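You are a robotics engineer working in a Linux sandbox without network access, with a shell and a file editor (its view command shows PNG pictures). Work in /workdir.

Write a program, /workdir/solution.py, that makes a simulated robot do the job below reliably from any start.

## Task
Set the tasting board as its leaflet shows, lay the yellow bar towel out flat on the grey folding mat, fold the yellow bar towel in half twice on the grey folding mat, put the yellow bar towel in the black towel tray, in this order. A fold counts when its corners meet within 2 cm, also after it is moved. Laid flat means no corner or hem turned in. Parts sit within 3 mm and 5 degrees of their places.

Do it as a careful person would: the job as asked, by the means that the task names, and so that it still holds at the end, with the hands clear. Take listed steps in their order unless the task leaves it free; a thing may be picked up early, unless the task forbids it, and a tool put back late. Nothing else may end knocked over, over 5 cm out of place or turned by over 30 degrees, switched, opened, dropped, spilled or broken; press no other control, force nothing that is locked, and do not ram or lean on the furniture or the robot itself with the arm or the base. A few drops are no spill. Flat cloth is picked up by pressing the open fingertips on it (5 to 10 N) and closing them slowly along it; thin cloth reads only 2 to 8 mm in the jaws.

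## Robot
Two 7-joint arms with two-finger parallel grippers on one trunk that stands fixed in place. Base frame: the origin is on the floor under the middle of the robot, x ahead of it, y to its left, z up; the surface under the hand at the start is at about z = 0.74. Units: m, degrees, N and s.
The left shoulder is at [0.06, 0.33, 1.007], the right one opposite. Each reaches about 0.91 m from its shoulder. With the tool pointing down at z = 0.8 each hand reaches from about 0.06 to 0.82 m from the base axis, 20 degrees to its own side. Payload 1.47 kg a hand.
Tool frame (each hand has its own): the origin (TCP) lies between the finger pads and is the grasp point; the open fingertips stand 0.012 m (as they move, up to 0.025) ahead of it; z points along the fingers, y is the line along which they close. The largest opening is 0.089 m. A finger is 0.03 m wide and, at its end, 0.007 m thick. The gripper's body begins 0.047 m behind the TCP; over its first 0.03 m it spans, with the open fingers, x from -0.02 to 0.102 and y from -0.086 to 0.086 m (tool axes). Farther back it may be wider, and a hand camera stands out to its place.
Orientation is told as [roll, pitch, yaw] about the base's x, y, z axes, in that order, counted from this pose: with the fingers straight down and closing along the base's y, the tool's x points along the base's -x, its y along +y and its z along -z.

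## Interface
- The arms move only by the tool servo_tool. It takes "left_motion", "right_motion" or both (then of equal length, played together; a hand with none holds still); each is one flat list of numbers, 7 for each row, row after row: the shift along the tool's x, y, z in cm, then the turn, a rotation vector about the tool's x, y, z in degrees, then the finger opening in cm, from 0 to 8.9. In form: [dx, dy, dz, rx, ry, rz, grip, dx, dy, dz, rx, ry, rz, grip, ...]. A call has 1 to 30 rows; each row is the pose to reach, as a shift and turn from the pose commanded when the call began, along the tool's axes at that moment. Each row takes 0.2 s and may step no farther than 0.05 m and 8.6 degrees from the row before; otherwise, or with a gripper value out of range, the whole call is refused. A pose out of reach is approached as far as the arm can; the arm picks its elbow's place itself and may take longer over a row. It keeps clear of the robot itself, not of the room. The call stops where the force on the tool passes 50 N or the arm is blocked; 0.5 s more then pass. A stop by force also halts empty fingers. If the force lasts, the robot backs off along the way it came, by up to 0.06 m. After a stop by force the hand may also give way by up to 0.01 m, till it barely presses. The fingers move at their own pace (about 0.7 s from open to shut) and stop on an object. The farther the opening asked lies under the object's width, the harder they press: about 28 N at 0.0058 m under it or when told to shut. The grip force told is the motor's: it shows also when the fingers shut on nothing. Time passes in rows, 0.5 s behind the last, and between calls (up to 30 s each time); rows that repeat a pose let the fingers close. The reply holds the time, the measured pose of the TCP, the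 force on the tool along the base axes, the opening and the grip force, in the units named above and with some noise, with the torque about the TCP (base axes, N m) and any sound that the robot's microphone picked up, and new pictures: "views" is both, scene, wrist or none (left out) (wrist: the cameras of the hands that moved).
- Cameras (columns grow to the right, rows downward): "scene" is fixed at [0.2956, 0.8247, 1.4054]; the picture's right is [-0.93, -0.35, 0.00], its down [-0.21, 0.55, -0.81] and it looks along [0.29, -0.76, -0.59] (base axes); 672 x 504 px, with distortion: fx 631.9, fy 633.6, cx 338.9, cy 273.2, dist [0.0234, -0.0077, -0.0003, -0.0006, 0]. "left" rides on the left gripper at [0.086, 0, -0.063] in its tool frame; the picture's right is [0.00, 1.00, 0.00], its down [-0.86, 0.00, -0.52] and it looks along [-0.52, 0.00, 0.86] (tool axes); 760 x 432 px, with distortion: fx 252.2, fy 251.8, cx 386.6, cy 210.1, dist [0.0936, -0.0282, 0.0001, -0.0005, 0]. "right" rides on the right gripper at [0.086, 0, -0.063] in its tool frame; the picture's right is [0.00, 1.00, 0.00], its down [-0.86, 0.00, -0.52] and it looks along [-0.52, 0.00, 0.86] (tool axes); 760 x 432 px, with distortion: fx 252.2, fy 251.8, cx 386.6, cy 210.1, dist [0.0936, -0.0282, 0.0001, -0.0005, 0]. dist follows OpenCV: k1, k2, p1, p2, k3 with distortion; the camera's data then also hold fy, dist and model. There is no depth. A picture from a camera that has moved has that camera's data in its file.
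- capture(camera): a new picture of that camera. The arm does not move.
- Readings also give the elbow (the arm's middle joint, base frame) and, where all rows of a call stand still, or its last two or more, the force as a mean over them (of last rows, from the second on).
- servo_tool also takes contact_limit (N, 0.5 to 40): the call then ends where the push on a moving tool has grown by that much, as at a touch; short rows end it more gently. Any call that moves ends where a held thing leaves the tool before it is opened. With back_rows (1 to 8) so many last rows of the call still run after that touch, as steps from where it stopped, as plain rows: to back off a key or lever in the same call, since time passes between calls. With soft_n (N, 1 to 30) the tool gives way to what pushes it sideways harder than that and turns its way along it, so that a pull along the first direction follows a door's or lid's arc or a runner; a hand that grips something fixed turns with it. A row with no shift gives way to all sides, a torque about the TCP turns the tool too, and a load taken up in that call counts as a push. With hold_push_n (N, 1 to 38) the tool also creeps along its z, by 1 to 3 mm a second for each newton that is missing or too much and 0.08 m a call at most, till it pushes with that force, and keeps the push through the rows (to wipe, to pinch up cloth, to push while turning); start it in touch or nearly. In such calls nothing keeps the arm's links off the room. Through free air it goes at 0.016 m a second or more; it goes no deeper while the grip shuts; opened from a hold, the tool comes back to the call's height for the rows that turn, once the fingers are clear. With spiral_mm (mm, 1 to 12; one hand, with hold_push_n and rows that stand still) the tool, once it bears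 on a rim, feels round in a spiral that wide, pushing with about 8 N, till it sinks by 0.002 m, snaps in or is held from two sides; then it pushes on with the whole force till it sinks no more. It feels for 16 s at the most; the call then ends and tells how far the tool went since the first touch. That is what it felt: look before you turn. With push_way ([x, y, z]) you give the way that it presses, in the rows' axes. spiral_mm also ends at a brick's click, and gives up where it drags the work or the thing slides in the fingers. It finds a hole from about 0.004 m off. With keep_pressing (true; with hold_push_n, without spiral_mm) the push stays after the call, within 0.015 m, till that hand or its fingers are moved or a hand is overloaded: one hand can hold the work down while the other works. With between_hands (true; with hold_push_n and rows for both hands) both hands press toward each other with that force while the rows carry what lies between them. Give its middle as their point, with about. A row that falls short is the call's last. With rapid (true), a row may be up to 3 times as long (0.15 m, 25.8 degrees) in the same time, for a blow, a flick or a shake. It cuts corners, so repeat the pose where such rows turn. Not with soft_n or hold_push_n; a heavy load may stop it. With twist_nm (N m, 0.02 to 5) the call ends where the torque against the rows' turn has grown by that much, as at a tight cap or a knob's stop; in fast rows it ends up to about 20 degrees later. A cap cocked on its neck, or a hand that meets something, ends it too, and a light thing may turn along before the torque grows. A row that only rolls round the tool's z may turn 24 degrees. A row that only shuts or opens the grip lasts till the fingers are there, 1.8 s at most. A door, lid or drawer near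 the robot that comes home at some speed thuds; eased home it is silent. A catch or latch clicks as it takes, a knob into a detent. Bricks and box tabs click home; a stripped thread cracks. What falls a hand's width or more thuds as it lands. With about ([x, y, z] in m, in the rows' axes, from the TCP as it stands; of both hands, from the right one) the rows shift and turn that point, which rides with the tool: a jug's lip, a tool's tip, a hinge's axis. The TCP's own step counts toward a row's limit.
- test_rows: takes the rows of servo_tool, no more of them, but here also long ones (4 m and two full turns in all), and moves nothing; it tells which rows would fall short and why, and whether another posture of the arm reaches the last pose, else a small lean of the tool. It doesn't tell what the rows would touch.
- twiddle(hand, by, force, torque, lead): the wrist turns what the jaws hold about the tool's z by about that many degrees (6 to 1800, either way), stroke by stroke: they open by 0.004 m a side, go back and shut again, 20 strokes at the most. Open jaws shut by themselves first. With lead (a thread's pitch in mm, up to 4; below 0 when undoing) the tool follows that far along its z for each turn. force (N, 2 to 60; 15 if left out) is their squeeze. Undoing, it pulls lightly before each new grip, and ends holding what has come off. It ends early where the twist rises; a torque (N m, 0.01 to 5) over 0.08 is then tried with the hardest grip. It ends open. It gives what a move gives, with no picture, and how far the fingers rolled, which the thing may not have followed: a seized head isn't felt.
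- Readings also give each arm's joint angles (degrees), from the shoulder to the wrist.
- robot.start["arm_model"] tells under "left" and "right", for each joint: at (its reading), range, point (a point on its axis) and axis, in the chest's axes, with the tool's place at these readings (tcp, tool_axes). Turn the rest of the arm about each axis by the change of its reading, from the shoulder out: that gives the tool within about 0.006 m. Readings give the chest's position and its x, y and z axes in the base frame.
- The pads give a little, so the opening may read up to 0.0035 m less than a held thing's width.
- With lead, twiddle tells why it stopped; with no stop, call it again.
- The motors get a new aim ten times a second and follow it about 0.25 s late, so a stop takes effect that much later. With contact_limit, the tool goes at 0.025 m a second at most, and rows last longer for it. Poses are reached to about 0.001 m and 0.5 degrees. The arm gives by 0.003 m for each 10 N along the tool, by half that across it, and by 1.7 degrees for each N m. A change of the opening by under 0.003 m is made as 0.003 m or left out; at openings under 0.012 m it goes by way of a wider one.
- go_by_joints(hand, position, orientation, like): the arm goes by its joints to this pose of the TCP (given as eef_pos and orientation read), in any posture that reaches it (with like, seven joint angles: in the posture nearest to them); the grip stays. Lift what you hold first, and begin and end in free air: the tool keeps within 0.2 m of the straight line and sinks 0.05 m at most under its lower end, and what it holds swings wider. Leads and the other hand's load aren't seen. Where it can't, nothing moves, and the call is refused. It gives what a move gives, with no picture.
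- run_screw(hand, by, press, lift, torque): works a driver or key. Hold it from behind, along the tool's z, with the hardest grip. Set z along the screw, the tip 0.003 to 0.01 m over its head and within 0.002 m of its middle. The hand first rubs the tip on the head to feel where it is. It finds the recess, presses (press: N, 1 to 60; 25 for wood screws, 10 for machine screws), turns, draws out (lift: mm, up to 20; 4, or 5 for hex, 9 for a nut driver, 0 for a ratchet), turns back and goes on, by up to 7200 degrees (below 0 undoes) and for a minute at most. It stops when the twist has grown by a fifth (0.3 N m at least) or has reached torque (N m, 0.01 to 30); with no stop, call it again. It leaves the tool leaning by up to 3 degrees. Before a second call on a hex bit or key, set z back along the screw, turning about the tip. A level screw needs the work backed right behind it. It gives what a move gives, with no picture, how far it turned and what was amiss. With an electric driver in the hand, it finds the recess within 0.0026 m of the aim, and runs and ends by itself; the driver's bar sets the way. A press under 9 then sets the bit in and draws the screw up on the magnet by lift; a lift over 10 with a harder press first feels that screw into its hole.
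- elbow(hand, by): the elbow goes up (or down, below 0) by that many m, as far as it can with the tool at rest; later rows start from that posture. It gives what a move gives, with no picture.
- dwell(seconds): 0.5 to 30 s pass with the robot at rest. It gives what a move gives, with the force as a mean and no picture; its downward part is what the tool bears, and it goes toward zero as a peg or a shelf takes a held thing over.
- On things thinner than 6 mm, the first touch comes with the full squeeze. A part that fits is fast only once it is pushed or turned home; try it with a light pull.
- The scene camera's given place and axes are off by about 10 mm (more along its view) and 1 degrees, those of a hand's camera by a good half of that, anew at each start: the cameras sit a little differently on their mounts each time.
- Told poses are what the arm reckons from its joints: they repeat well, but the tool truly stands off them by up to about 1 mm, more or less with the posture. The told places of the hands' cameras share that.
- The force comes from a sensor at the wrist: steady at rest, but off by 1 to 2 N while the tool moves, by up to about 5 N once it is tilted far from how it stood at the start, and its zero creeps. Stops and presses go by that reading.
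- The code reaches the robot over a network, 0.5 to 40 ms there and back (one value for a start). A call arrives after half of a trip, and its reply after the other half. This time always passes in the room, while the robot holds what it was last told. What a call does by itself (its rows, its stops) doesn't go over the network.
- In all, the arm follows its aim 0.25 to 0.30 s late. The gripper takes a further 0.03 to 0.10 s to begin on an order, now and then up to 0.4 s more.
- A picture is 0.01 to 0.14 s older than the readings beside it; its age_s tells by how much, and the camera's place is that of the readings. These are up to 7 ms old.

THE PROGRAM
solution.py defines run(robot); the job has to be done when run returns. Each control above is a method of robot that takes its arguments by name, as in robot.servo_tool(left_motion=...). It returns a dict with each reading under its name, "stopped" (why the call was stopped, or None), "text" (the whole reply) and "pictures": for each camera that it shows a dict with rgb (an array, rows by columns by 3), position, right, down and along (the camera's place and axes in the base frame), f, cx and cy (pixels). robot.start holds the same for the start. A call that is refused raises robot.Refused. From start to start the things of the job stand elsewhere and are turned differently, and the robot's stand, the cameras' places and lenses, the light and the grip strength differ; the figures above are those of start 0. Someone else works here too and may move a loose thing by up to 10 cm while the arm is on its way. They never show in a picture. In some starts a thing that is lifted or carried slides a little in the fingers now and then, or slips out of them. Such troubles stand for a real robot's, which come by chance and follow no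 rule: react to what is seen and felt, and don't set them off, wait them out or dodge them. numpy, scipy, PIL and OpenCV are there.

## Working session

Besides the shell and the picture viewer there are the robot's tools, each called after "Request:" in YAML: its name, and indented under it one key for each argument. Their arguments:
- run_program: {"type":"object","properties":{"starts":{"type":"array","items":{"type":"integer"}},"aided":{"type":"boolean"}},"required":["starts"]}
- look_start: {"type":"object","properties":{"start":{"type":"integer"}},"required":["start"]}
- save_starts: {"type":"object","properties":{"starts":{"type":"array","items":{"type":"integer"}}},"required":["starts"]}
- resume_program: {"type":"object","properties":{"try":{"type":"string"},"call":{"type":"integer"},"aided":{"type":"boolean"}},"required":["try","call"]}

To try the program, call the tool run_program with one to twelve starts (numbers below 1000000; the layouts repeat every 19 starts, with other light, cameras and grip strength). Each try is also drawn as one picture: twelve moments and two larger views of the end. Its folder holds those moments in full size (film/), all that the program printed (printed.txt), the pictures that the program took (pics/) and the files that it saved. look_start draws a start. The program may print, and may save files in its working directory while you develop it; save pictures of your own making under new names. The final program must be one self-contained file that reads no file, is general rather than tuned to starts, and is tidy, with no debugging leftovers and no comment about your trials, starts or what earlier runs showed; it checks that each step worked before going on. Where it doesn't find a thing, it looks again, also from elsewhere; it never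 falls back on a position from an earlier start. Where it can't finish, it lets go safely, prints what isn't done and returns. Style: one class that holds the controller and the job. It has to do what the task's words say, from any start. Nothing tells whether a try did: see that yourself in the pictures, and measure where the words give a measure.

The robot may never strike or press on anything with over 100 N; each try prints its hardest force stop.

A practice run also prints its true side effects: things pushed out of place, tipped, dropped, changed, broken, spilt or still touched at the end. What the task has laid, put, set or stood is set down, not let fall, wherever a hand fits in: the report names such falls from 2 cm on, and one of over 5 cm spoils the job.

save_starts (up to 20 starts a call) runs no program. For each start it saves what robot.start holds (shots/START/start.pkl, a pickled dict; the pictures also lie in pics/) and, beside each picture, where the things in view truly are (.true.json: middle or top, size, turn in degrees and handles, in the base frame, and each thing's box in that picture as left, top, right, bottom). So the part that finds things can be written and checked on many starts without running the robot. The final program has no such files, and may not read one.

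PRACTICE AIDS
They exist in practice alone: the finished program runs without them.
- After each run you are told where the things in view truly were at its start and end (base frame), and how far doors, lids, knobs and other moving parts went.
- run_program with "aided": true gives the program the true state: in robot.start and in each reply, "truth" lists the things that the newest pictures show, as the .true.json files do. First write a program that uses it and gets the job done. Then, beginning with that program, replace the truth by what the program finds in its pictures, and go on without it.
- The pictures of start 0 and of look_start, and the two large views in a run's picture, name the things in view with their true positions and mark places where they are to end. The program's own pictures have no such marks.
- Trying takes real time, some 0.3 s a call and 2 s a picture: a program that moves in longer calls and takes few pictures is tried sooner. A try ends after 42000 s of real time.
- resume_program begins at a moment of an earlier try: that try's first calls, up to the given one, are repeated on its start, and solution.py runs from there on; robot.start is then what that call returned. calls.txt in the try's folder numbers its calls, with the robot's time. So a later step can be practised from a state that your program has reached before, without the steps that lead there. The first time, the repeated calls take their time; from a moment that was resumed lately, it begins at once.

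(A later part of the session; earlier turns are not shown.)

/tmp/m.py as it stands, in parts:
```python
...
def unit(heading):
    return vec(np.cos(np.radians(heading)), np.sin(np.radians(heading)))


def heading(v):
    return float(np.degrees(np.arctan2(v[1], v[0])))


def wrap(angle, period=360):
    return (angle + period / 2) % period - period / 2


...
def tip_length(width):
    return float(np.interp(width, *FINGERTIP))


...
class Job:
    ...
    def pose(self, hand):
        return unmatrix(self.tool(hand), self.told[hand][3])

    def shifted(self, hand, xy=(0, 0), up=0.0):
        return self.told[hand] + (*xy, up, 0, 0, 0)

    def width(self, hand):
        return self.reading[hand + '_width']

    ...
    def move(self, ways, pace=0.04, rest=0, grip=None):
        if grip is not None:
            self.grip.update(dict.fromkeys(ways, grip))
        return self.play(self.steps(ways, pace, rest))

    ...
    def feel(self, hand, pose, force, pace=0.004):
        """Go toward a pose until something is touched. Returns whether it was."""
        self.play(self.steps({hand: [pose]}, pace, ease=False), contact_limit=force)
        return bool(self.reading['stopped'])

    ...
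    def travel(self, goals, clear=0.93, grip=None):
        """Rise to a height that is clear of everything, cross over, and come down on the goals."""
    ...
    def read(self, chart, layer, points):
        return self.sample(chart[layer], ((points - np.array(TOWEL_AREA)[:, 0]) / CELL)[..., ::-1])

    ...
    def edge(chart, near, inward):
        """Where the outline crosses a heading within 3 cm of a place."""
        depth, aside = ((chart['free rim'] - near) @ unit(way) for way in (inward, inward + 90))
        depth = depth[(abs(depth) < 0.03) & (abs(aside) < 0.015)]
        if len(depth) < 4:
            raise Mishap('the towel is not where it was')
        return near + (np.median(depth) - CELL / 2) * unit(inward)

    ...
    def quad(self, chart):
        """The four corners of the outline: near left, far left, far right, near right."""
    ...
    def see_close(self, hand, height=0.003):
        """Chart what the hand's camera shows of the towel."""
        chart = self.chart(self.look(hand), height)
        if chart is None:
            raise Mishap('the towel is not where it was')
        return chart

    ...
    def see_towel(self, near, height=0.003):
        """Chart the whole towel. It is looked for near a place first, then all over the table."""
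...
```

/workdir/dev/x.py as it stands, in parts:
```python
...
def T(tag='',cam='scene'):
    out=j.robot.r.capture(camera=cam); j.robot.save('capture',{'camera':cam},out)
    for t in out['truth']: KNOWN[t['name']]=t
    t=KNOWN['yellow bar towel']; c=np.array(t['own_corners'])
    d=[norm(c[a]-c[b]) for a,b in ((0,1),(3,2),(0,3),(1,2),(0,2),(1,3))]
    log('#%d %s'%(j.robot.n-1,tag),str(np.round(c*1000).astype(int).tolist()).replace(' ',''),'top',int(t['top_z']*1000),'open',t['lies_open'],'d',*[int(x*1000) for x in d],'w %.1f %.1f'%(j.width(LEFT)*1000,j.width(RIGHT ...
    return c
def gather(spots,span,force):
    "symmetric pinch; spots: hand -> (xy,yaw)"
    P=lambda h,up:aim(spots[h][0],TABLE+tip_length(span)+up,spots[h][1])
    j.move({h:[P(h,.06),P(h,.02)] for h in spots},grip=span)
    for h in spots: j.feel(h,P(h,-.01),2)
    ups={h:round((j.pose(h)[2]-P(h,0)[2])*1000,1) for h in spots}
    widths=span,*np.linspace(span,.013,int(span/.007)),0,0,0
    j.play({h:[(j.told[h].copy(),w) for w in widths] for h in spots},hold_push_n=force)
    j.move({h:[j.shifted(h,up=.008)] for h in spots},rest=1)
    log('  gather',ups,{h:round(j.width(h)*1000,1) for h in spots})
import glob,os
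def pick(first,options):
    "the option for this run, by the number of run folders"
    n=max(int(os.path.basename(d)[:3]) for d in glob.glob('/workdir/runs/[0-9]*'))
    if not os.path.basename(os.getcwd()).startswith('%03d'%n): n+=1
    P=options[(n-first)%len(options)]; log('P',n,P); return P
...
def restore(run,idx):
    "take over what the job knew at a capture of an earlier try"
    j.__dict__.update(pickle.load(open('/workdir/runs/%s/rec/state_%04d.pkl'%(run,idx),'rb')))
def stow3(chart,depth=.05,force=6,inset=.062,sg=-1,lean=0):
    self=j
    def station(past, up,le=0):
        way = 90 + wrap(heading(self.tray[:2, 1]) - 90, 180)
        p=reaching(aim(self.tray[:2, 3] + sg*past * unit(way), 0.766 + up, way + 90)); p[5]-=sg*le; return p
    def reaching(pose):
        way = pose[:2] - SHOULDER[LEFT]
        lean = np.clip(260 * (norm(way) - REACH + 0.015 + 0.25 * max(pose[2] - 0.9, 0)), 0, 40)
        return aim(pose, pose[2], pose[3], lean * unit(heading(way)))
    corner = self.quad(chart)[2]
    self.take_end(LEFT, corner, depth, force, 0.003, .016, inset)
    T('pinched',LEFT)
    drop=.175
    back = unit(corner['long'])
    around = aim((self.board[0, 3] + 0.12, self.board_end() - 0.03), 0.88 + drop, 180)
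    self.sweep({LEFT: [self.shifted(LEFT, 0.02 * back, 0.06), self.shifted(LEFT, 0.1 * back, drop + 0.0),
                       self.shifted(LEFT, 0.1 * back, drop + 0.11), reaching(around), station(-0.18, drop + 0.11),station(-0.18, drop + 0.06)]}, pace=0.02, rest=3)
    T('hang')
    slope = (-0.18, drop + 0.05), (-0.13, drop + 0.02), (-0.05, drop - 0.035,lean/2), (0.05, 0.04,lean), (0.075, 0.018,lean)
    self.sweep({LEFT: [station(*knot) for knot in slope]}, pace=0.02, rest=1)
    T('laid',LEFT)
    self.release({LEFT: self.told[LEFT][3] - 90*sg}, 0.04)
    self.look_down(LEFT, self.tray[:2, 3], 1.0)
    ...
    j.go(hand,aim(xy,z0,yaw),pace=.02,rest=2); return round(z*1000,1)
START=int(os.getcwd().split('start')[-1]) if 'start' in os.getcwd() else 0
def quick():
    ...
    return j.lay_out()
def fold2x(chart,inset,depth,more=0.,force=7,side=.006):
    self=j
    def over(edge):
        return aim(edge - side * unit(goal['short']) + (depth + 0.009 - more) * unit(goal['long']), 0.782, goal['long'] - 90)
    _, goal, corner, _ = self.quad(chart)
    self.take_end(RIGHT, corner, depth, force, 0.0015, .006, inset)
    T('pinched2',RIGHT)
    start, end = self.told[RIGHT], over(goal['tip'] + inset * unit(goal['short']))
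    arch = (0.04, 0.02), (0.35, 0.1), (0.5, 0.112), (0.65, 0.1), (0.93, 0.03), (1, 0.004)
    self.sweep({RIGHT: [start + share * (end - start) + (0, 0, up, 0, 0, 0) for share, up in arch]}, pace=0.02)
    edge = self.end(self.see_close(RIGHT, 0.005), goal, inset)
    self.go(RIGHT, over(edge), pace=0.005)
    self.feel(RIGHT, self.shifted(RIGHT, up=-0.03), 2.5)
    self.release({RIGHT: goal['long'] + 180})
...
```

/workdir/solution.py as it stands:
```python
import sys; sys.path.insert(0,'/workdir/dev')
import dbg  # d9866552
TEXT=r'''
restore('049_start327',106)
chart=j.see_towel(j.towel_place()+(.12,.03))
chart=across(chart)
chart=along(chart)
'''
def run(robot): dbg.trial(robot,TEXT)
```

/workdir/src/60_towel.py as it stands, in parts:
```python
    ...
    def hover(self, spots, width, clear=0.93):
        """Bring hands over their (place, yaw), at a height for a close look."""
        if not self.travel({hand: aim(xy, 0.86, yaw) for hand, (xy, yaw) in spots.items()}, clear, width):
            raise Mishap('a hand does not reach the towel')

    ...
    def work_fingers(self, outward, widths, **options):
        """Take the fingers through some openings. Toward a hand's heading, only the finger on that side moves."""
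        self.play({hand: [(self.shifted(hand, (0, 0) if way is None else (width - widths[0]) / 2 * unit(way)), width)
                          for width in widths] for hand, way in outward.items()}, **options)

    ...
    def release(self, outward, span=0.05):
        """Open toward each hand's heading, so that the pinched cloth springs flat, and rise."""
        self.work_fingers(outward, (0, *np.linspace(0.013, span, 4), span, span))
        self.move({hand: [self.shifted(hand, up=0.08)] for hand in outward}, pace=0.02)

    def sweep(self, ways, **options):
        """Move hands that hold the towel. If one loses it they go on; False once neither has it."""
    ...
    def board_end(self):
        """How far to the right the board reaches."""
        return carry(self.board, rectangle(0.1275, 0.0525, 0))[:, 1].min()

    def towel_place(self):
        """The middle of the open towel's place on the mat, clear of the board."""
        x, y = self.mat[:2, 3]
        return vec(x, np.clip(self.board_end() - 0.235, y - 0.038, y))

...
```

```bash
cd /workdir; cat runs/058*/log.txt | tail -30; cat runs/058*/calls.txt | cut -c1-140 | tail -40; ls runs | tail -5; cat tmp/x.sh tmp/l.sh tmp/tag.py tmp/pics.py dev/dbg.py
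```

```text
#2 look right [[335,-405,741],[600,-412,751],[609,-7,743],[343,1,745]] top 751 open 1.0 d 265 266 406 405 483 486
#4 look right [[335,-405,741],[600,-412,751],[609,-7,743],[343,1,745]] top 751 open 1.0 d 265 266 406 405 483 486
quad [array([343.,   1.]), array([610.,  -7.]), array([ 604., -416.]), array([ 336., -404.])]
  t256 gather [2.8, 3.1]
#11 pinched1 [[334,-389,741],[603,-392,751],[612,-29,743],[345,-19,745]] top 760 open 0.9 d 269 267 370 363 454 453 w 2.8 3.1
#14 hang1 [[630,31,764],[610,-235,768],[639,-237,766],[642,24,770]] top 970 open 0.09 d 266 261 15 29 268 260 w 2.8 3.1
#16 laid1 [[557,33,743],[559,-237,748],[561,-237,750],[556,30,747]] top 761 open 0.5 d 270 267 5 2 270 267 w 2.8 3.1
#20 look right [[557,33,743],[559,-237,748],[561,-236,750],[556,30,746]] top 756 open 0.51 d 270 266 4 3 269 267
#21 fold1 [[557,33,743],[559,-237,748],[561,-236,750],[556,30,746]] top 756 open 0.51 d 270 266 4 3 269 267 w 88.3 88.7
quad [array([359.,  26.]), array([557.,  31.]), array([ 563., -238.]), array([ 360., -252.])]
  t289 gather [2.5]
#29 tent [[540,34,743],[542,-236,748],[543,-234,750],[539,31,746]] top 785 open 0.47 d 270 265 4 2 268 267 w 69.8 1.9
#33 ridge [[541,34,743],[542,-237,748],[543,-234,751],[539,31,746]] top 774 open 0.47 d 271 265 4 4 268 268 w 0.0 1.9
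#35 hang2 [[474,-114,743],[665,-197,746],[649,-190,756],[502,-115,747]] top 903 open 0.22 d 208 165 28 20 191 182 w 0.0 1.9
#37 laid2 [[460,-105,743],[621,-188,746],[594,-164,745],[480,-114,743]] top 792 open 0.23 d 181 124 21 36 146 159 w 0.0 2.5
#41 look right [[461,-106,743],[633,-187,744],[606,-162,747],[482,-115,745]] top 794 open 0.23 d 190 132 22 36 155 167
#42 fold2 [[461,-106,743],[633,-187,744],[606,-162,747],[482,-115,745]] top 794 open 0.23 d 190 132 22 36 155 167 w 88.3 88.3
109 229.9 s servo_tool
110 230.0 s capture
111 235.3 s servo_tool
112 236.9 s servo_tool
113 239.0 s servo_tool
114 241.3 s servo_tool
115 254.7 s servo_tool
116 255.6 s servo_tool
117 255.7 s capture
118 262.2 s servo_tool
119 263.0 s servo_tool
120 263.1 s capture
121 268.0 s servo_tool
122 268.1 s capture
123 270.9 s servo_tool
124 273.0 s servo_tool
125 277.8 s servo_tool
126 277.8 s capture
127 278.0 s capture
128 280.6 s servo_tool
129 282.2 s servo_tool
130 284.3 s servo_tool
131 288.1 s servo_tool
132 289.1 s servo_tool
133 290.8 s servo_tool
134 295.8 s servo_tool
135 295.8 s capture
136 298.4 s servo_tool
137 306.6 s servo_tool
138 308.1 s servo_tool
139 308.2 s capture
140 313.4 s servo_tool
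141 313.4 s capture
142 317.4 s servo_tool
143 317.4 s capture
144 320.2 s servo_tool
145 322.4 s servo_tool
146 326.8 s servo_tool
147 326.8 s capture
148 327.0 s capture
054_start327
055_start327
056_start324
057_start327
058_start327
# x.sh < trial text : makes solution.py
cd /workdir; { printf "import sys; sys.path.insert(0,'/workdir/dev')\nimport dbg  # %s\nTEXT=r'''\n" "$(cat src/*.py dev/x.py | md5sum | cut -c1-8)"; cat; printf "'''\ndef run(robot): dbg.trial(robot,TEXT)\n"; } > solution.py
# l.sh [n]: the newest n logs, short
cd /workdir; for d in $(ls -d runs/[0-9]* | tail -${1:-1}); do echo "== $d"; grep -v "${X:-look}" $d/log.txt | cut -c1-${W:-200} | sed 's/open [0-9.]* //; s/top //'; done
"tag.py out cols scale crop n tag,tag : pictures with these tags of the newest n runs"
import sys,glob,re,subprocess
a=sys.argv; args=[]
runs=sorted(glob.glob('/workdir/runs/[0-9]*'))[-int(a[5]):] if a[5].isdigit() else sum([sorted(glob.glob('/workdir/runs/'+p)) for p in a[5].split(',')],[])
for d in runs:
    ix=[m.group(1) for m in re.finditer(r'^#(\d+) (\w+)',open(d+'/log.txt').read(),re.M) if m.group(2) in a[6].split(',')]
    if ix: args.append(d.split('/')[-1]+':'+','.join(ix))
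subprocess.run(['python','/workdir/tmp/pics.py',*a[1:5],*args])
import sys,glob,pickle,cv2,numpy as np
# pics.py out cols scale crop|- dir:idx,idx ...
out,cols,sc,crop=sys.argv[1],int(sys.argv[2]),float(sys.argv[3]),sys.argv[4]; ims=[]
for a in sys.argv[5:]:
    d,ix=a.split(':')
    for i in ix.split(','):
        n,kw,o=pickle.load(open(glob.glob('/workdir/runs/%s/rec/%04d*'%(d,int(i)))[0],'rb')); im=o['pictures'][kw['camera']]['rgb'][:,:,::-1]
        if crop!='-': c=list(map(int,crop.split(','))); im=im[c[1]:c[3],c[0]:c[2]]
        im=cv2.resize(im,None,fx=sc,fy=sc,interpolation=cv2.INTER_CUBIC if sc>1 else cv2.INTER_AREA); cv2.putText(im,d.split('t')[-1]+' #'+i,(4,16),0,.5,(0,0,255),1); ims.append(im)
H=max(i.shape[0] for i in ims);W=max(i.shape[1] for i in ims); o=np.zeros(((len(ims)+cols-1)//cols*H,cols*W,3),np.uint8)
for k,i in enumerate(ims): o[k//cols*H:k//cols*H+i.shape[0],k%cols*W:k%cols*W+i.shape[1]]=i
cv2.imwrite(out,o)
"Records every call so that a try can be replayed offline."
import pickle, numpy as np, os, glob, traceback, time
np.set_printoptions(precision=3,suppress=True,linewidth=220)
def log(*a):
    with open('log.txt','a') as f: print(*[round(x,3) if isinstance(x,float) else x for x in a],file=f)
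class Rec:
    def __init__(s,r):
        s.r=r; s.Refused=r.Refused; s.start=r.start; s.n=0; os.makedirs('rec',exist_ok=True); s.save('start',{},r.start)
    job=None
    def save(s,name,kw,out):
        pickle.dump((name,kw,dict(out)),open('rec/%04d_%s.pkl'%(s.n,name),'wb'))
        if s.job and name=='capture': pickle.dump({k:v for k,v in s.job.__dict__.items() if k not in('robot','reading')},open('rec/state_%04d.pkl'%s.n,'wb'))
        s.n+=1
    def __getattr__(s,name):
        def f(**kw):
            out=getattr(s.r,name)(**kw); s.save(name,kw,out)
            if name=='capture':
                t=[t for t in out.get('truth') or [] if 'towel' in t['name'] and 'own_corners' in t]
                if t:
                    c=np.array(t[0]['own_corners']); d=[np.linalg.norm(c[a]-c[b]) for a,b in ((0,1),(3,2),(0,3),(1,2),(0,2),(1,3))]
                    t=[str(np.round(c*1000).astype(int).tolist()).replace(' ',''),'top',int(t[0]['top_z']*1000),'open',t[0]['lies_open'],'d',*[int(x*1000) for x in d]]
                log('#%d look'%(s.n-1),kw['camera'],*t)
            elif name=='servo_tool':
                ex=[l for l in out['text'].split('\n') if ':' not in l or len(l)>110]
                if ex and 'as much as was asked' not in ex[0] and 'contact_limit' not in kw: log('#%d !!'%(s.n-1),str(ex)[:300])
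            elif name=='test_rows' and 'short' in out['text']: log('#%d test'%(s.n-1),out['text'].replace('\n',' ')[:400])
            return out
        return f
def launch(robot,step=None):
    src=''.join(open(f).read() for f in sorted(glob.glob('/workdir/src/*.py'))); open('main.py','w').write(src)
    g={}; exec(compile(src,'main.py','exec'),g); g['Job'].note=lambda s,*a:log('  t%.0f'%s.reading['time_s'],*a); g['print']=lambda *a:(log('PRINT',*a),print(*a))
    try:
        r=Rec(robot); j=r.job=g['Job'](r)
        if step: step(j,g)
        else: j.run()
    except Exception as e: log(traceback.format_exc()); print('EXC',repr(e)[:100])
def trial(robot,text):
    "Run the text with src and dev/x.py in its namespace; j is the job."
    def step(j,g):
        g.update(j=j,log=log); exec(compile(open('/workdir/dev/x.py').read(),'x.py','exec'),g); exec(compile(text,'trial','exec'),g)
    launch(robot,step)
```

```bash
cd /workdir; python tmp/pics.py tmp/a.png 2 1.2 - 058_start327:21,29,33,16; sed -n 98,162p src/60_towel.py | head -0; grep -n "def has_room" -A62 src/60_towel.py
```

```text
99:    def has_room(self, hand, xy, spare=0.0):
100-        """Whether the hand can pinch at this place, clear of the tray and the board."""
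101-        gaps = [(abs(carry(np.linalg.inv(pose), (*xy, TABLE))[:2]) - half).max()
102-                for pose, half in ((self.tray, (0.12, 0.155)), (self.board, (0.14, 0.08)))]
103-        return min(gaps) > 0 and 0.17 < norm(xy - SHOULDER[hand]) < REACH + spare and xy[0] > self.mat[0, 3] - 0.19
104-
105-    def pair_plan(self, pair):
106-        """How to lift the towel by two corners, and what that is worth.
107-
108-        The plan names the hem between them, the hand that goes first, how far it draws the other corner
109-        into reach, the hand that still falls short if any, and each hand's first and last yaw.
110-        """
111-        line = pair[LEFT]['tip'] - pair[RIGHT]['tip']
112-        swing = wrap(90 - heading(line))
113-        arms = [np.linspace(SHOULDER[hand], pair[hand]['tip'], 20) for hand in HANDS]
114-        worth = pair[LEFT]['score'] * pair[RIGHT]['score'] * (1 - abs(swing) / 900) * (abs(swing) < 125)
115-        worth *= ramp(norm(arms[0][:, None] - arms[1], axis=2).min(), 0.08, 0.14)
116-        for hem, length, gain in (('long', LENGTH, 3), ('short', BREADTH, 1.2)):
117-            if all(corner['score'] > 0.4 and abs(wrap(corner[hem] - heading(-SIDE[hand] * line))) < 20
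118-                   for hand, corner in pair.items()):
119-                worth *= gain if abs(norm(line) - length) < 0.06 else 0.5
120-        worth *= 0.5 if norm(line) > LENGTH + 0.03 else 1
121-        hem = 'long' if norm(line) > 0.3 else 'short'
122-        first, second = sorted(HANDS, key=lambda hand: pair[hand]['tip'][0])
123-        draws = np.outer(np.arange(0, 0.09 if norm(line) > 0.25 else 0.01, 0.01), SIDE[first] * unit(heading(line)))
124-        far = norm(pair[second]['tip'] + draws - SHOULDER[second], axis=1)
125-        draw = draws[np.maximum(far, REACH - 0.004).argmin()]
126-        short = first if norm(pair[first]['tip'] - SHOULDER[first]) > REACH else second if far.min() > REACH else None
127-        yaws = {}
128-        for hand, corner in pair.items():
129-            easy = easy_yaw(hand, corner['tip'])
130-            bend = 90 * np.sign(wrap(corner[hem] - diagonal(corner)))
131-            turn = swing + wrap(-135 * SIDE[hand] - diagonal(corner) - bend - swing)
132-            last = min(vec(225, 45)[:1 + (hem == 'long')] * SIDE[hand], key=lambda last: abs(last - turn - easy))
133-            yaws[hand] = last - turn, last
134-            worth *= (abs(last - turn - easy) < 160) * (0.93 if bend * SIDE[hand] > 0 else 1)
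135-        return {'worth': worth * (0.8 if short else 1), 'pair': pair, 'hem': hem, 'order': (first, second),
136-                'draw': draw, 'short': short, 'yaws': yaws}
137-
138-    def take_corner(self, hand, corner, yaw, slack=0.03):
139-        """Pinch a corner, after a close look that finds it within some slack of its place."""
140-        inward = diagonal(corner)
141-        for depth in (0.036, 0.042):
142-            self.hover({hand: (corner['tip'] + 0.012 * unit(inward), yaw)}, depth + 0.01, clear=0.93 * (depth < 0.04))
143-            chart = self.see_close(hand)
144-            tips = [self.tip(chart, corner['tip'], inward, slack + 0.02)]
145-            if corner['on top']:
146-                tips = [seen['tip'] for seen in self.corners(chart) if abs(wrap(seen['long'] - corner['long'])) < 30]
147-            tips = [tip for tip in tips if norm(tip - corner['tip']) < slack]
148-            self.note('corner', hand, corner['tip'], tips)
149-            if not tips:
150-                break
151-            if self.pinch(hand, tips[0], inward, yaw, depth, 5) > 0.0016:
152-                return
153-            self.release({hand: inward + 180})
154-        raise Mishap('a corner of the towel is missed')
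155-
156-    def take_pair(self, plan):
157-        """Pinch a corner with each hand. The first one makes way for the second, or draws it into reach."""
158-        pair, (first, second) = plan['pair'], plan['order']
159-        line = pair[first]['tip'] - pair[second]['tip']
160-        away = unit(heading(line))
161-        self.clear_way(first)
```

View /workdir/tmp/a.png

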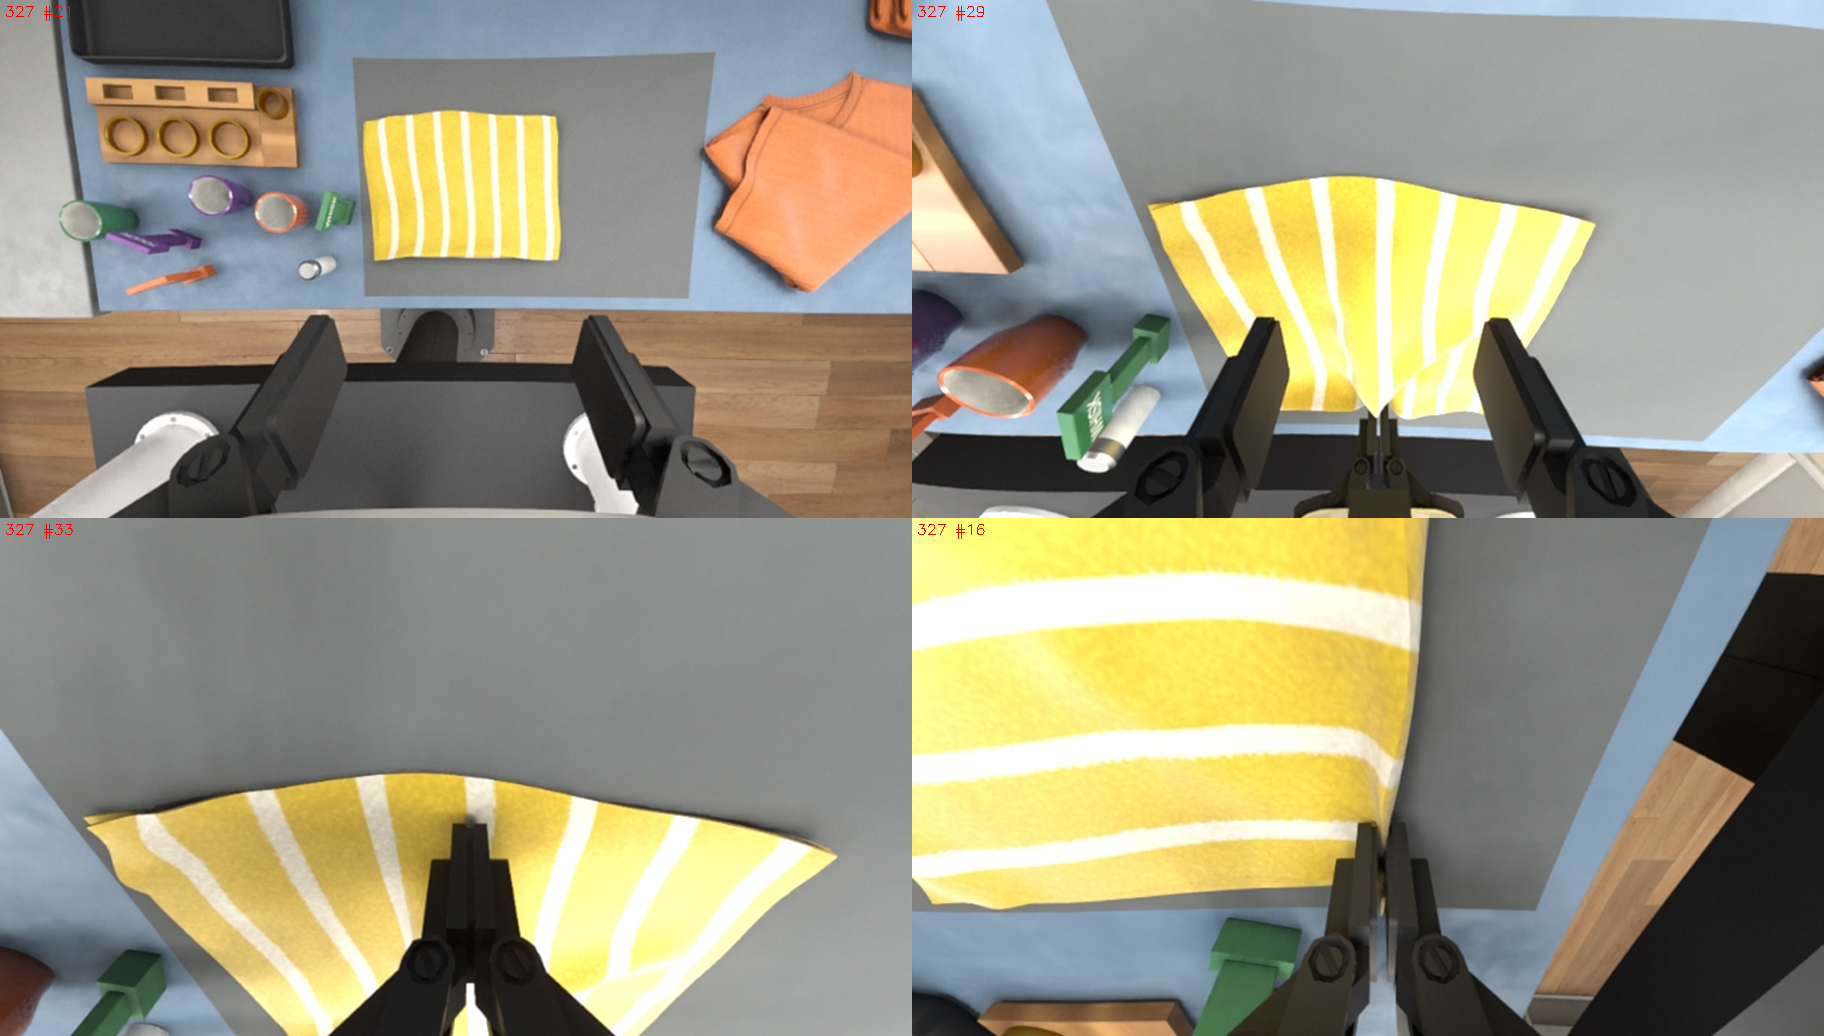

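```bash
cd /workdir; python - <<'E'
s=open('dev/x.py').read()
keep=s[:s.index('def gather(')]+s[s.index('import glob,os'):s.index('AWAY=')]+s[s.index('import pickle'):s.index('def stow3')]+s[s.index('START=int'):s.index('def fold2x')]
open('dev/x_old.py','w').write(s)
keep+='''
def two(c,way,gap,z,yaw0,lean=0,tilt=0):
    "way: heading from right hand to left"
    return {h:aim(vec(*c)+SIDE[h]*gap/2*unit(way),z,yaw0[h]+way,vec(lean,0)-SIDE[h]*tilt*unit(way)) for h in HANDS}
def swing(drop,end,tag,span=.03,lean=0,endup=.005,slide=.08,tilt=0,more=0.):
    "lift, turn side by side, draw down till the hands are at end"
    line=j.told[LEFT][:2]-j.told[RIGHT][:2]; way=90+wrap(heading(line)-90); gap=norm(line); c=(j.told[LEFT][:2]+j.told[RIGHT][:2])/2
    yaw0={h:j.told[h][3]-way for h in HANDS}; top=vec(*end)+(drop+slide,0); gap+=more
    P=[two(c+s*(top-c),way+s*(90-way),gap,.766+up,yaw0,0,tilt) for s,up in ((0,.5*drop),(.1,.85*drop),(.3,drop+.03),(.65,drop+.035),(1,drop+.035))]
    j.sweep({h:[p[h] for p in P] for h in HANDS},pace=.02,rest=3)
    T('hang'+tag)
    P=[two(vec(*end)+(x,0),90,gap,.766+up,yaw0,le,tilt) for x,up,le in ((drop+slide-.01,drop+.015,0),((drop+slide)/2,drop*.8,lean/2),(.025,.03,lean),(0,endup,lean))]
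    j.sweep({h:[p[h] for p in P] for h in HANDS},pace=.02,rest=1)
    T('laid'+tag,LEFT)
    j.release(dict.fromkeys(HANDS),span)
def place2(): return min(j.mat[1,3]+.09,j.board_end()-.17)
def across(chart,inset=.022,off=0.):
    q=j.quad(chart); log('quad',[np.round(c['tip']*1000) for c in q])
    near=(q[0]['tip']+q[3]['tip'])/2; far=(q[1]['tip']+q[2]['tip'])/2; way=heading(far-near); n=unit(way); o=off*unit(way+90)
    spots={LEFT:(near+inset*n+o,way+180),RIGHT:(far-inset*n+o,way-180)}
    j.hover(spots,.05)
    j.gather(spots,.05,6)
    swing(.18,(j.mat[0,3]-.1,place2()),'1')
    chart=j.see_towel(vec(j.mat[0,3],place2()),.006); T('fold1',RIGHT)
    return chart
def tilted(edge,inward,yaw,depth,tilt,span,up=0.):
    "fingertips' outer corner that deep inside an edge"
    t=np.radians(tilt); L=tip_length(span)
    return aim(edge+unit(inward)*(depth+.015*np.cos(t)-L*np.sin(t)),TABLE+L*np.cos(t)+.015*np.sin(t)+up,yaw,tilt*unit(inward))
def gather2(P,span,force):
    U=lambda h,up:P[h]+(0,0,up,0,0,0)
    j.move({h:[U(h,.06),U(h,.025)] for h in P},grip=span)
    for h in P: j.feel(h,U(h,-.01),2)
    ups={h:round((j.pose(h)[2]-P[h][2])*1000,1) for h in P}
    j.work_fingers(dict.fromkeys(P),(span,*np.linspace(span,.013,int(span/.007)),0,0,0),hold_push_n=force)
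    j.move({h:[j.shifted(h,up=.008)] for h in P},rest=1)
    log('  gather',ups,{h:round(j.width(h)*1000,1) for h in P})
def along(chart,far_in=.003,near_in=-.002,tilt=10,span=.056,force=6,go=True,**kw):
    q=j.quad(chart); log('quad',[np.round(c['tip']*1000) for c in q])
    near=(q[0]['tip']+q[3]['tip'])/2; far=(q[1]['tip']+q[2]['tip'])/2; way=heading(far-near); n=unit(way)
    j.travel({RIGHT:aim(near,.86,way-180,tilt*n),LEFT:aim(far,.86,way+180,-tilt*n)},grip=span)
    far=j.edge(j.see_close(LEFT,.003),far,way+180); near=j.edge(j.see_close(RIGHT,.006),near,way); log('edges',near*1000,far*1000)
    gather2({RIGHT:tilted(near,way,way-180,near_in,tilt,span),LEFT:tilted(far,way+180,way+180,far_in,tilt,span)},span,force)
    T('ridge',LEFT); T('ridge',RIGHT)
    if not go: return
    swing(.11,(j.mat[0,3]-.06,place2()),'2',.04,tilt=tilt,endup=.009,**kw)
    chart=j.see_towel(vec(j.mat[0,3],place2()),.01); T('fold2',RIGHT)
    return chart
'''
open('dev/x.py','w').write(keep)
E
sh tmp/x.sh <<'E'
restore('049_start327',106)
P=pick(59,[dict(off=.006,k=dict(far_in=.003,tilt=10)),dict(off=.006,k=dict(far_in=-.02,near_in=-.01,tilt=0)),dict(off=0,k=dict(far_in=.003,near_in=0,tilt=0,force=10))])
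chart=j.see_towel(j.towel_place()+(.12,.03))
chart=across(chart,off=P['off'])
chart=along(chart,**P['k'])
E
```

```text
(no output)
```

Request:
resume_program:
  try: "049_start327"
  call: 106
  aided: true

```text
start 327: the program ran to its end; ended at 313 s after 39 calls; force stops 0; side effects: none; picture: runs/059_start327/film.png
truly, at the start (base frame, m): tasting board middle [0.545, 0.254, 0.752], turned -91.0 degrees; orange tasting cup middle [0.428, 0.137, 0.766], turned 104.0 degrees; orange name sign middle [0.337, 0.277, 0.78], turned -70.0 degrees; green tasting cup middle [0.415, 0.376, 0.766], turned -69.0 degrees; green name sign middle [0.43, 0.064, 0.78], turned -18.0 degrees; purple tasting cup middle [0.448, 0.215, 0.766], turned 86.0 degrees; purple name sign middle [0.389, 0.293, 0.78], turned 67.0 degrees; cocoa shaker middle [0.351, 0.099, 0.769], turned -8.0 degrees; yellow bar towel middle [0.739, -0.107, 0.744], its own corners [[0.697, 0.081, 0.741], [0.761, -0.061, 0.743], [0.754, -0.193, 0.744], [0.694, 0.014, 0.742]], 44% lying open; grey folding mat top [0.47, -0.2, 0.74], turned 90.0 degrees; black towel tray inside top [0.72, 0.255, 0.744], turned 90.0 degrees; black towel tray middle [0.72, 0.255, 0.752], turned -90.0 degrees
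truly, at the end (base frame, m): tasting board middle [0.545, 0.254, 0.752], turned -91.0 degrees; orange tasting cup middle [0.428, 0.137, 0.766], turned 104.0 degrees; orange name sign middle [0.337, 0.277, 0.78], turned -70.0 degrees; green tasting cup middle [0.415, 0.376, 0.766], turned -69.0 degrees; green name sign middle [0.43, 0.064, 0.78], turned -18.0 degrees; purple tasting cup middle [0.448, 0.215, 0.766], turned 86.0 degrees; purple name sign middle [0.389, 0.293, 0.78], turned 67.0 degrees; cocoa shaker middle [0.351, 0.099, 0.769], turned -8.0 degrees; yellow bar towel middle [0.479, -0.133, 0.749], its own corners [[0.52, -0.094, 0.741], [0.594, -0.142, 0.741], [0.528, -0.022, 0.751], [0.516, -0.01, 0.744]], 31% lying open; grey folding mat top [0.47, -0.2, 0.74], turned 90.0 degrees; black towel tray inside top [0.72, 0.255, 0.744], turned 90.0 degrees
```

Request:
resume_program:
  try: "049_start327"
  call: 106
  aided: true

```text
start 327: the program ran to its end; ended at 314 s after 39 calls; force stops 0; side effects: none; picture: runs/060_start327/film.png
truly, at the start (base frame, m): tasting board middle [0.545, 0.254, 0.752], turned -91.0 degrees; orange tasting cup middle [0.428, 0.137, 0.766], turned 104.0 degrees; orange name sign middle [0.337, 0.277, 0.78], turned -70.0 degrees; green tasting cup middle [0.415, 0.376, 0.766], turned -69.0 degrees; green name sign middle [0.43, 0.064, 0.78], turned -18.0 degrees; purple tasting cup middle [0.448, 0.215, 0.766], turned 86.0 degrees; purple name sign middle [0.389, 0.293, 0.78], turned 67.0 degrees; cocoa shaker middle [0.351, 0.099, 0.769], turned -8.0 degrees; yellow bar towel middle [0.739, -0.107, 0.744], its own corners [[0.697, 0.081, 0.741], [0.761, -0.061, 0.743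], [0.754, -0.193, 0.744], [0.694, 0.014, 0.742]], 44% lying open; grey folding mat top [0.47, -0.2, 0.74], turned 90.0 degrees; black towel tray inside top [0.72, 0.255, 0.744], turned 90.0 degrees; black towel tray middle [0.72, 0.255, 0.752], turned -90.0 degrees
truly, at the end (base frame, m): tasting board middle [0.545, 0.254, 0.752], turned -91.0 degrees; orange tasting cup middle [0.428, 0.137, 0.766], turned 104.0 degrees; orange name sign middle [0.337, 0.277, 0.78], turned -70.0 degrees; green tasting cup middle [0.415, 0.376, 0.766], turned -69.0 degrees; green name sign middle [0.43, 0.064, 0.78], turned -18.0 degrees; purple tasting cup middle [0.448, 0.215, 0.766], turned 86.0 degrees; purple name sign middle [0.389, 0.293, 0.78], turned 67.0 degrees; cocoa shaker middle [0.351, 0.099, 0.769], turned -8.0 degrees; yellow bar towel middle [0.461, -0.118, 0.745], its own corners [[0.523, -0.006, 0.741], [0.533, -0.02, 0.743], [0.521, -0.036, 0.751], [0.517, -0.03, 0.741]], 28% lying open; grey folding mat top [0.47, -0.2, 0.74], turned 90.0 degrees; black towel tray inside top [0.72, 0.255, 0.744], turned 90.0 degrees
```

Request:
resume_program:
  try: "049_start327"
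  call: 106
  aided: true

```text
start 327: the program ran to its end; ended at 313 s after 39 calls; force stops 0; side effects: none; picture: runs/061_start327/film.png
truly, at the start (base frame, m): tasting board middle [0.545, 0.254, 0.752], turned -91.0 degrees; orange tasting cup middle [0.428, 0.137, 0.766], turned 104.0 degrees; orange name sign middle [0.337, 0.277, 0.78], turned -70.0 degrees; green tasting cup middle [0.415, 0.376, 0.766], turned -69.0 degrees; green name sign middle [0.43, 0.064, 0.78], turned -18.0 degrees; purple tasting cup middle [0.448, 0.215, 0.766], turned 86.0 degrees; purple name sign middle [0.389, 0.293, 0.78], turned 67.0 degrees; cocoa shaker middle [0.351, 0.099, 0.769], turned -8.0 degrees; yellow bar towel middle [0.739, -0.107, 0.744], its own corners [[0.697, 0.081, 0.741], [0.761, -0.061, 0.743], [0.754, -0.193, 0.744], [0.694, 0.014, 0.742]], 44% lying open; grey folding mat top [0.47, -0.2, 0.74], turned 90.0 degrees; black towel tray inside top [0.72, 0.255, 0.744], turned 90.0 degrees; black towel tray middle [0.72, 0.255, 0.752], turned -90.0 degrees
truly, at the end (base frame, m): tasting board middle [0.545, 0.254, 0.752], turned -91.0 degrees; orange tasting cup middle [0.428, 0.137, 0.766], turned 104.0 degrees; orange name sign middle [0.337, 0.277, 0.78], turned -70.0 degrees; green tasting cup middle [0.415, 0.376, 0.766], turned -69.0 degrees; green name sign middle [0.43, 0.064, 0.78], turned -18.0 degrees; purple tasting cup middle [0.448, 0.215, 0.766], turned 86.0 degrees; purple name sign middle [0.389, 0.293, 0.78], turned 67.0 degrees; cocoa shaker middle [0.351, 0.099, 0.769], turned -8.0 degrees; yellow bar towel middle [0.482, -0.157, 0.751], its own corners [[0.427, -0.164, 0.741], [0.598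, -0.22, 0.742], [0.529, -0.028, 0.751], [0.517, -0.02, 0.741]], 33% lying open; grey folding mat top [0.47, -0.2, 0.74], turned 90.0 degrees; black towel tray inside top [0.72, 0.255, 0.744], turned 90.0 degrees
```

```bash
cd /workdir; sh tmp/l.sh 3; python tmp/tag.py tmp/a.png 4 0.62 - 3 ridge,hang2,fold2
```

```text
== runs/059_start327
P 59 {'off': 0.006, 'k': {'far_in': 0.003, 'tilt': 10}}
quad [array([343.,   1.]), array([611.,  -7.]), array([ 604., -416.]), array([ 335., -405.])]
  t251 gather [2.5, 2.5]
#13 hang1 [[627,29,767],[609,-235,767],[647,-237,768],[637,23,770]] 970 d 264 260 12 38 266 259 w 2.5 2.5
#15 laid1 [[551,34,743],[559,-238,745],[562,-236,749],[556,28,747]] 761 d 272 264 8 5 270 266 w 2.5 2.5
#20 fold1 [[551,34,743],[559,-238,745],[562,-236,749],[556,28,747]] 757 d 272 264 8 5 270 266 w 88.7 88.7
quad [array([358.,  24.]), array([555.,  29.]), array([ 563., -237.]), array([ 358., -254.])]
edges [ 361.045 -114.837] [ 572.955 -103.159]
  gather {'right': np.float64(0.9), 'left': np.float64(1.5)} {'right': 3.7, 'left': 2.8}
#29 ridge [[538,32,744],[548,-235,745],[560,-219,749],[557,11,744]] 770 d 267 230 28 20 252 246 w 2.8 3.7
#30 ridge [[538,32,744],[548,-235,745],[560,-219,749],[557,11,744]] 770 d 267 230 28 20 252 246 w 2.8 3.7
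#32 hang2 [[534,-90,743],[623,-167,743],[613,-25,773],[596,-25,771]] 907 d 117 17 94 145 106 147 w 2.8 3.7
#34 laid2 [[520,-94,741],[594,-142,741],[526,-22,752],[514,-10,744]] 773 d 88 18 84 138 73 154 w 3.1 3.7
#39 fold2 [[520,-94,741],[594,-142,741],[528,-22,751],[516,-10,744]] 771 d 88 18 84 137 73 153 w 88.7 88.7
== runs/060_start327
P 60 {'off': 0.006, 'k': {'far_in': -0.02, 'near_in': -0.01, 'tilt': 0}}
quad [array([343.,   1.]), array([611.,  -7.]), array([ 604., -416.]), array([ 335., -405.])]
  t251 gather [2.8, 2.8]
#13 hang1 [[625,13,749],[612,-248,771],[645,-246,788],[633,19,782]] 973 d 262 265 34 37 262 268 w 2.8 2.8
#15 laid1 [[573,15,744],[553,-254,743],[538,-246,751],[543,21,747]] 764 d 269 267 30 18 263 275 w 2.8 2.8
#20 fold1 [[573,15,744],[553,-254,742],[539,-246,752],[543,21,747]] 755 d 269 267 30 18 263 275 w 88.7 88.7
quad [array([359.,  22.]), array([571.,  15.]), array([ 552., -252.]), array([ 352., -248.])]
edges [ 357.401 -113.017] [ 561.041 -118.477]
  gather {'right': np.float64(1.6), 'left': np.float64(2.8)} {'right': 3.7, 'left': 3.7}
#29 ridge [[576,-9,744],[555,-235,743],[543,-220,750],[547,-2,746]] 770 d 226 218 29 20 213 233 w 3.7 3.7
#30 ridge [[576,-9,744],[555,-235,743],[543,-220,750],[547,-2,746]] 770 d 226 218 29 20 213 233 w 3.7 3.7
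#32 hang2 [[593,-7,770],[600,-19,767],[625,-35,785],[586,-31,770]] 908 d 14 41 25 34 45 18 w 3.7 3.7
#34 laid2 [[523,-7,741],[533,-20,744],[520,-37,751],[517,-30,741]] 772 d 16 12 23 22 31 19 w 4.0 3.7
#39 fold2 [[523,-6,741],[533,-20,743],[521,-36,751],[517,-30,741]] 761 d 17 12 24 21 31 18 w 88.7 88.7
== runs/061_start327
P 61 {'off': 0, 'k': {'far_in': 0.003, 'near_in': 0, 'tilt': 0, 'force': 10}}
quad [array([343.,   2.]), array([610.,  -8.]), array([ 604., -416.]), array([ 335., -405.])]
  t250 gather [2.8, 2.8]
#13 hang1 [[626,26,764],[611,-238,768],[643,-238,768],[635,24,770]] 972 d 264 262 11 32 264 263 w 2.8 2.8
#15 laid1 [[557,27,743],[559,-243,746],[560,-239,751],[555,27,747]] 762 d 270 266 4 6 266 270 w 2.8 2.8
#20 fold1 [[557,28,743],[559,-243,746],[560,-239,751],[556,28,746]] 755 d 271 267 3 6 267 271 w 88.7 88.7
quad [array([359.,  24.]), array([556.,  28.]), array([ 562., -241.]), array([ 359., -255.])]
edges [ 361.151 -115.446] [ 573.007 -106.13 ]
  gather {'right': np.float64(1.7), 'left': np.float64(2.8)} {'right': 4.7, 'left': 2.5}
#29 ridge [[557,8,743],[559,-224,745],[561,-216,753],[556,8,747]] 768 d 232 224 4 11 224 232 w 2.5 4.7
#30 ridge [[557,8,743],[559,-224,745],[561,-216,753],[556,8,747]] 768 d 232 224 4 11 224 232 w 2.5 4.7
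#32 hang2 [[462,-171,744],[599,-229,743],[619,-36,773],[603,-25,768]] 908 d 148 20 204 196 209 205 w 2.5 1.9
#34 laid2 [[420,-165,741],[598,-220,743],[526,-31,751],[516,-22,742]] 785 d 186 16 172 202 171 214 w 2.5 1.9
#39 fold2 [[427,-164,741],[598,-220,742],[529,-28,751],[517,-20,741]] 786 d 179 17 169 204 170 215 w 88.7 88.7
```

View /workdir/tmp/a.png

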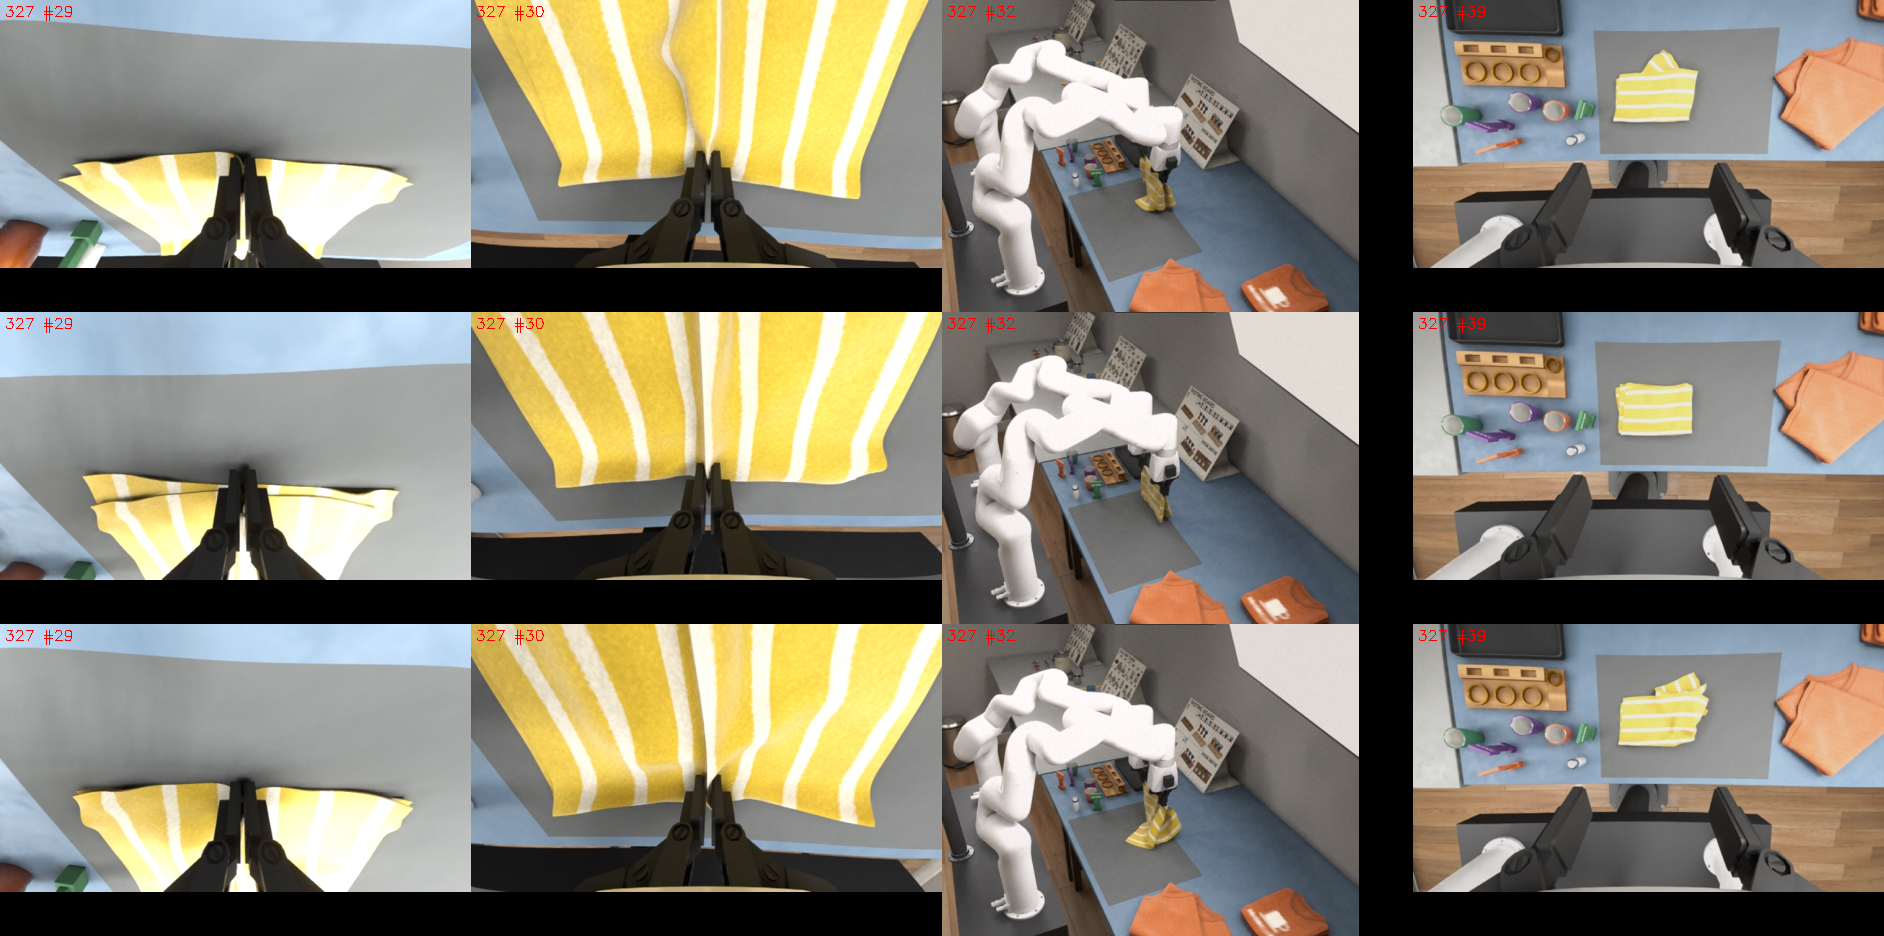

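```bash
cd /workdir; python - <<'E'
s=open('dev/x.py').read()
s=s.replace("force=6,go=True,**kw):","force=6,go=True,twice=0,**kw):")
s=s.replace("""    T('ridge',LEFT); T('ridge',RIGHT)
""","""    if twice:
        T('first',LEFT)
        j.work_fingers(dict.fromkeys(HANDS),(0,.013,.025,.04,twice,twice,twice))
        T('open',LEFT)
        for h in HANDS: j.feel(h,j.shifted(h,up=-.03),2)
        j.work_fingers(dict.fromkeys(HANDS),(twice,*np.linspace(twice,.013,int(twice/.007)),0,0,0),hold_push_n=force)
        j.move({h:[j.shifted(h,up=.008)] for h in HANDS},rest=1)
    T('ridge',LEFT)
""")
open('dev/x.py','w').write(s)
E
sh tmp/x.sh <<'E'
restore('049_start327',106)
P=pick(62,[dict(span=.075,force=10),dict(span=.056,force=17),dict(span=.05,force=10,twice=.055),dict(span=.05,force=6,twice=.055)])
chart=j.see_towel(j.towel_place()+(.12,.03))
chart=across(chart)
chart=along(chart,far_in=.012,near_in=0,tilt=0,**P)
E
```

```text
(no output)
```

Request:
resume_program:
  try: "049_start327"
  call: 106
  aided: true

```text
start 327: the program ran to its end; ended at 313 s after 38 calls; force stops 0; side effects: none; picture: runs/062_start327/film.png
truly, at the start (base frame, m): tasting board middle [0.545, 0.254, 0.752], turned -91.0 degrees; orange tasting cup middle [0.428, 0.137, 0.766], turned 104.0 degrees; orange name sign middle [0.337, 0.277, 0.78], turned -70.0 degrees; green tasting cup middle [0.415, 0.376, 0.766], turned -69.0 degrees; green name sign middle [0.43, 0.064, 0.78], turned -18.0 degrees; purple tasting cup middle [0.448, 0.215, 0.766], turned 86.0 degrees; purple name sign middle [0.389, 0.293, 0.78], turned 67.0 degrees; cocoa shaker middle [0.351, 0.099, 0.769], turned -8.0 degrees; yellow bar towel middle [0.739, -0.107,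 0.744], its own corners [[0.697, 0.081, 0.741], [0.761, -0.061, 0.743], [0.754, -0.193, 0.744], [0.694, 0.014, 0.742]], 44% lying open; grey folding mat top [0.47, -0.2, 0.74], turned 90.0 degrees; black towel tray inside top [0.72, 0.255, 0.744], turned 90.0 degrees; black towel tray middle [0.72, 0.255, 0.752], turned -90.0 degrees
truly, at the end (base frame, m): tasting board middle [0.545, 0.254, 0.752], turned -91.0 degrees; orange tasting cup middle [0.428, 0.137, 0.766], turned 104.0 degrees; orange name sign middle [0.337, 0.277, 0.78], turned -70.0 degrees; green tasting cup middle [0.415, 0.376, 0.766], turned -69.0 degrees; green name sign middle [0.43, 0.064, 0.78], turned -18.0 degrees; purple tasting cup middle [0.448, 0.215, 0.766], turned 86.0 degrees; purple name sign middle [0.389, 0.293, 0.78], turned 67.0 degrees; cocoa shaker middle [0.351, 0.099, 0.769], turned -8.0 degrees; yellow bar towel middle [0.445, -0.109, 0.745], its own corners [[0.524, -0.016, 0.741], [0.513, -0.02, 0.746], [0.507, -0.016, 0.757], [0.483, -0.009, 0.741]], 29% lying open; grey folding mat top [0.47, -0.2, 0.74], turned 90.0 degrees; black towel tray inside top [0.72, 0.255, 0.744], turned 90.0 degrees
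```

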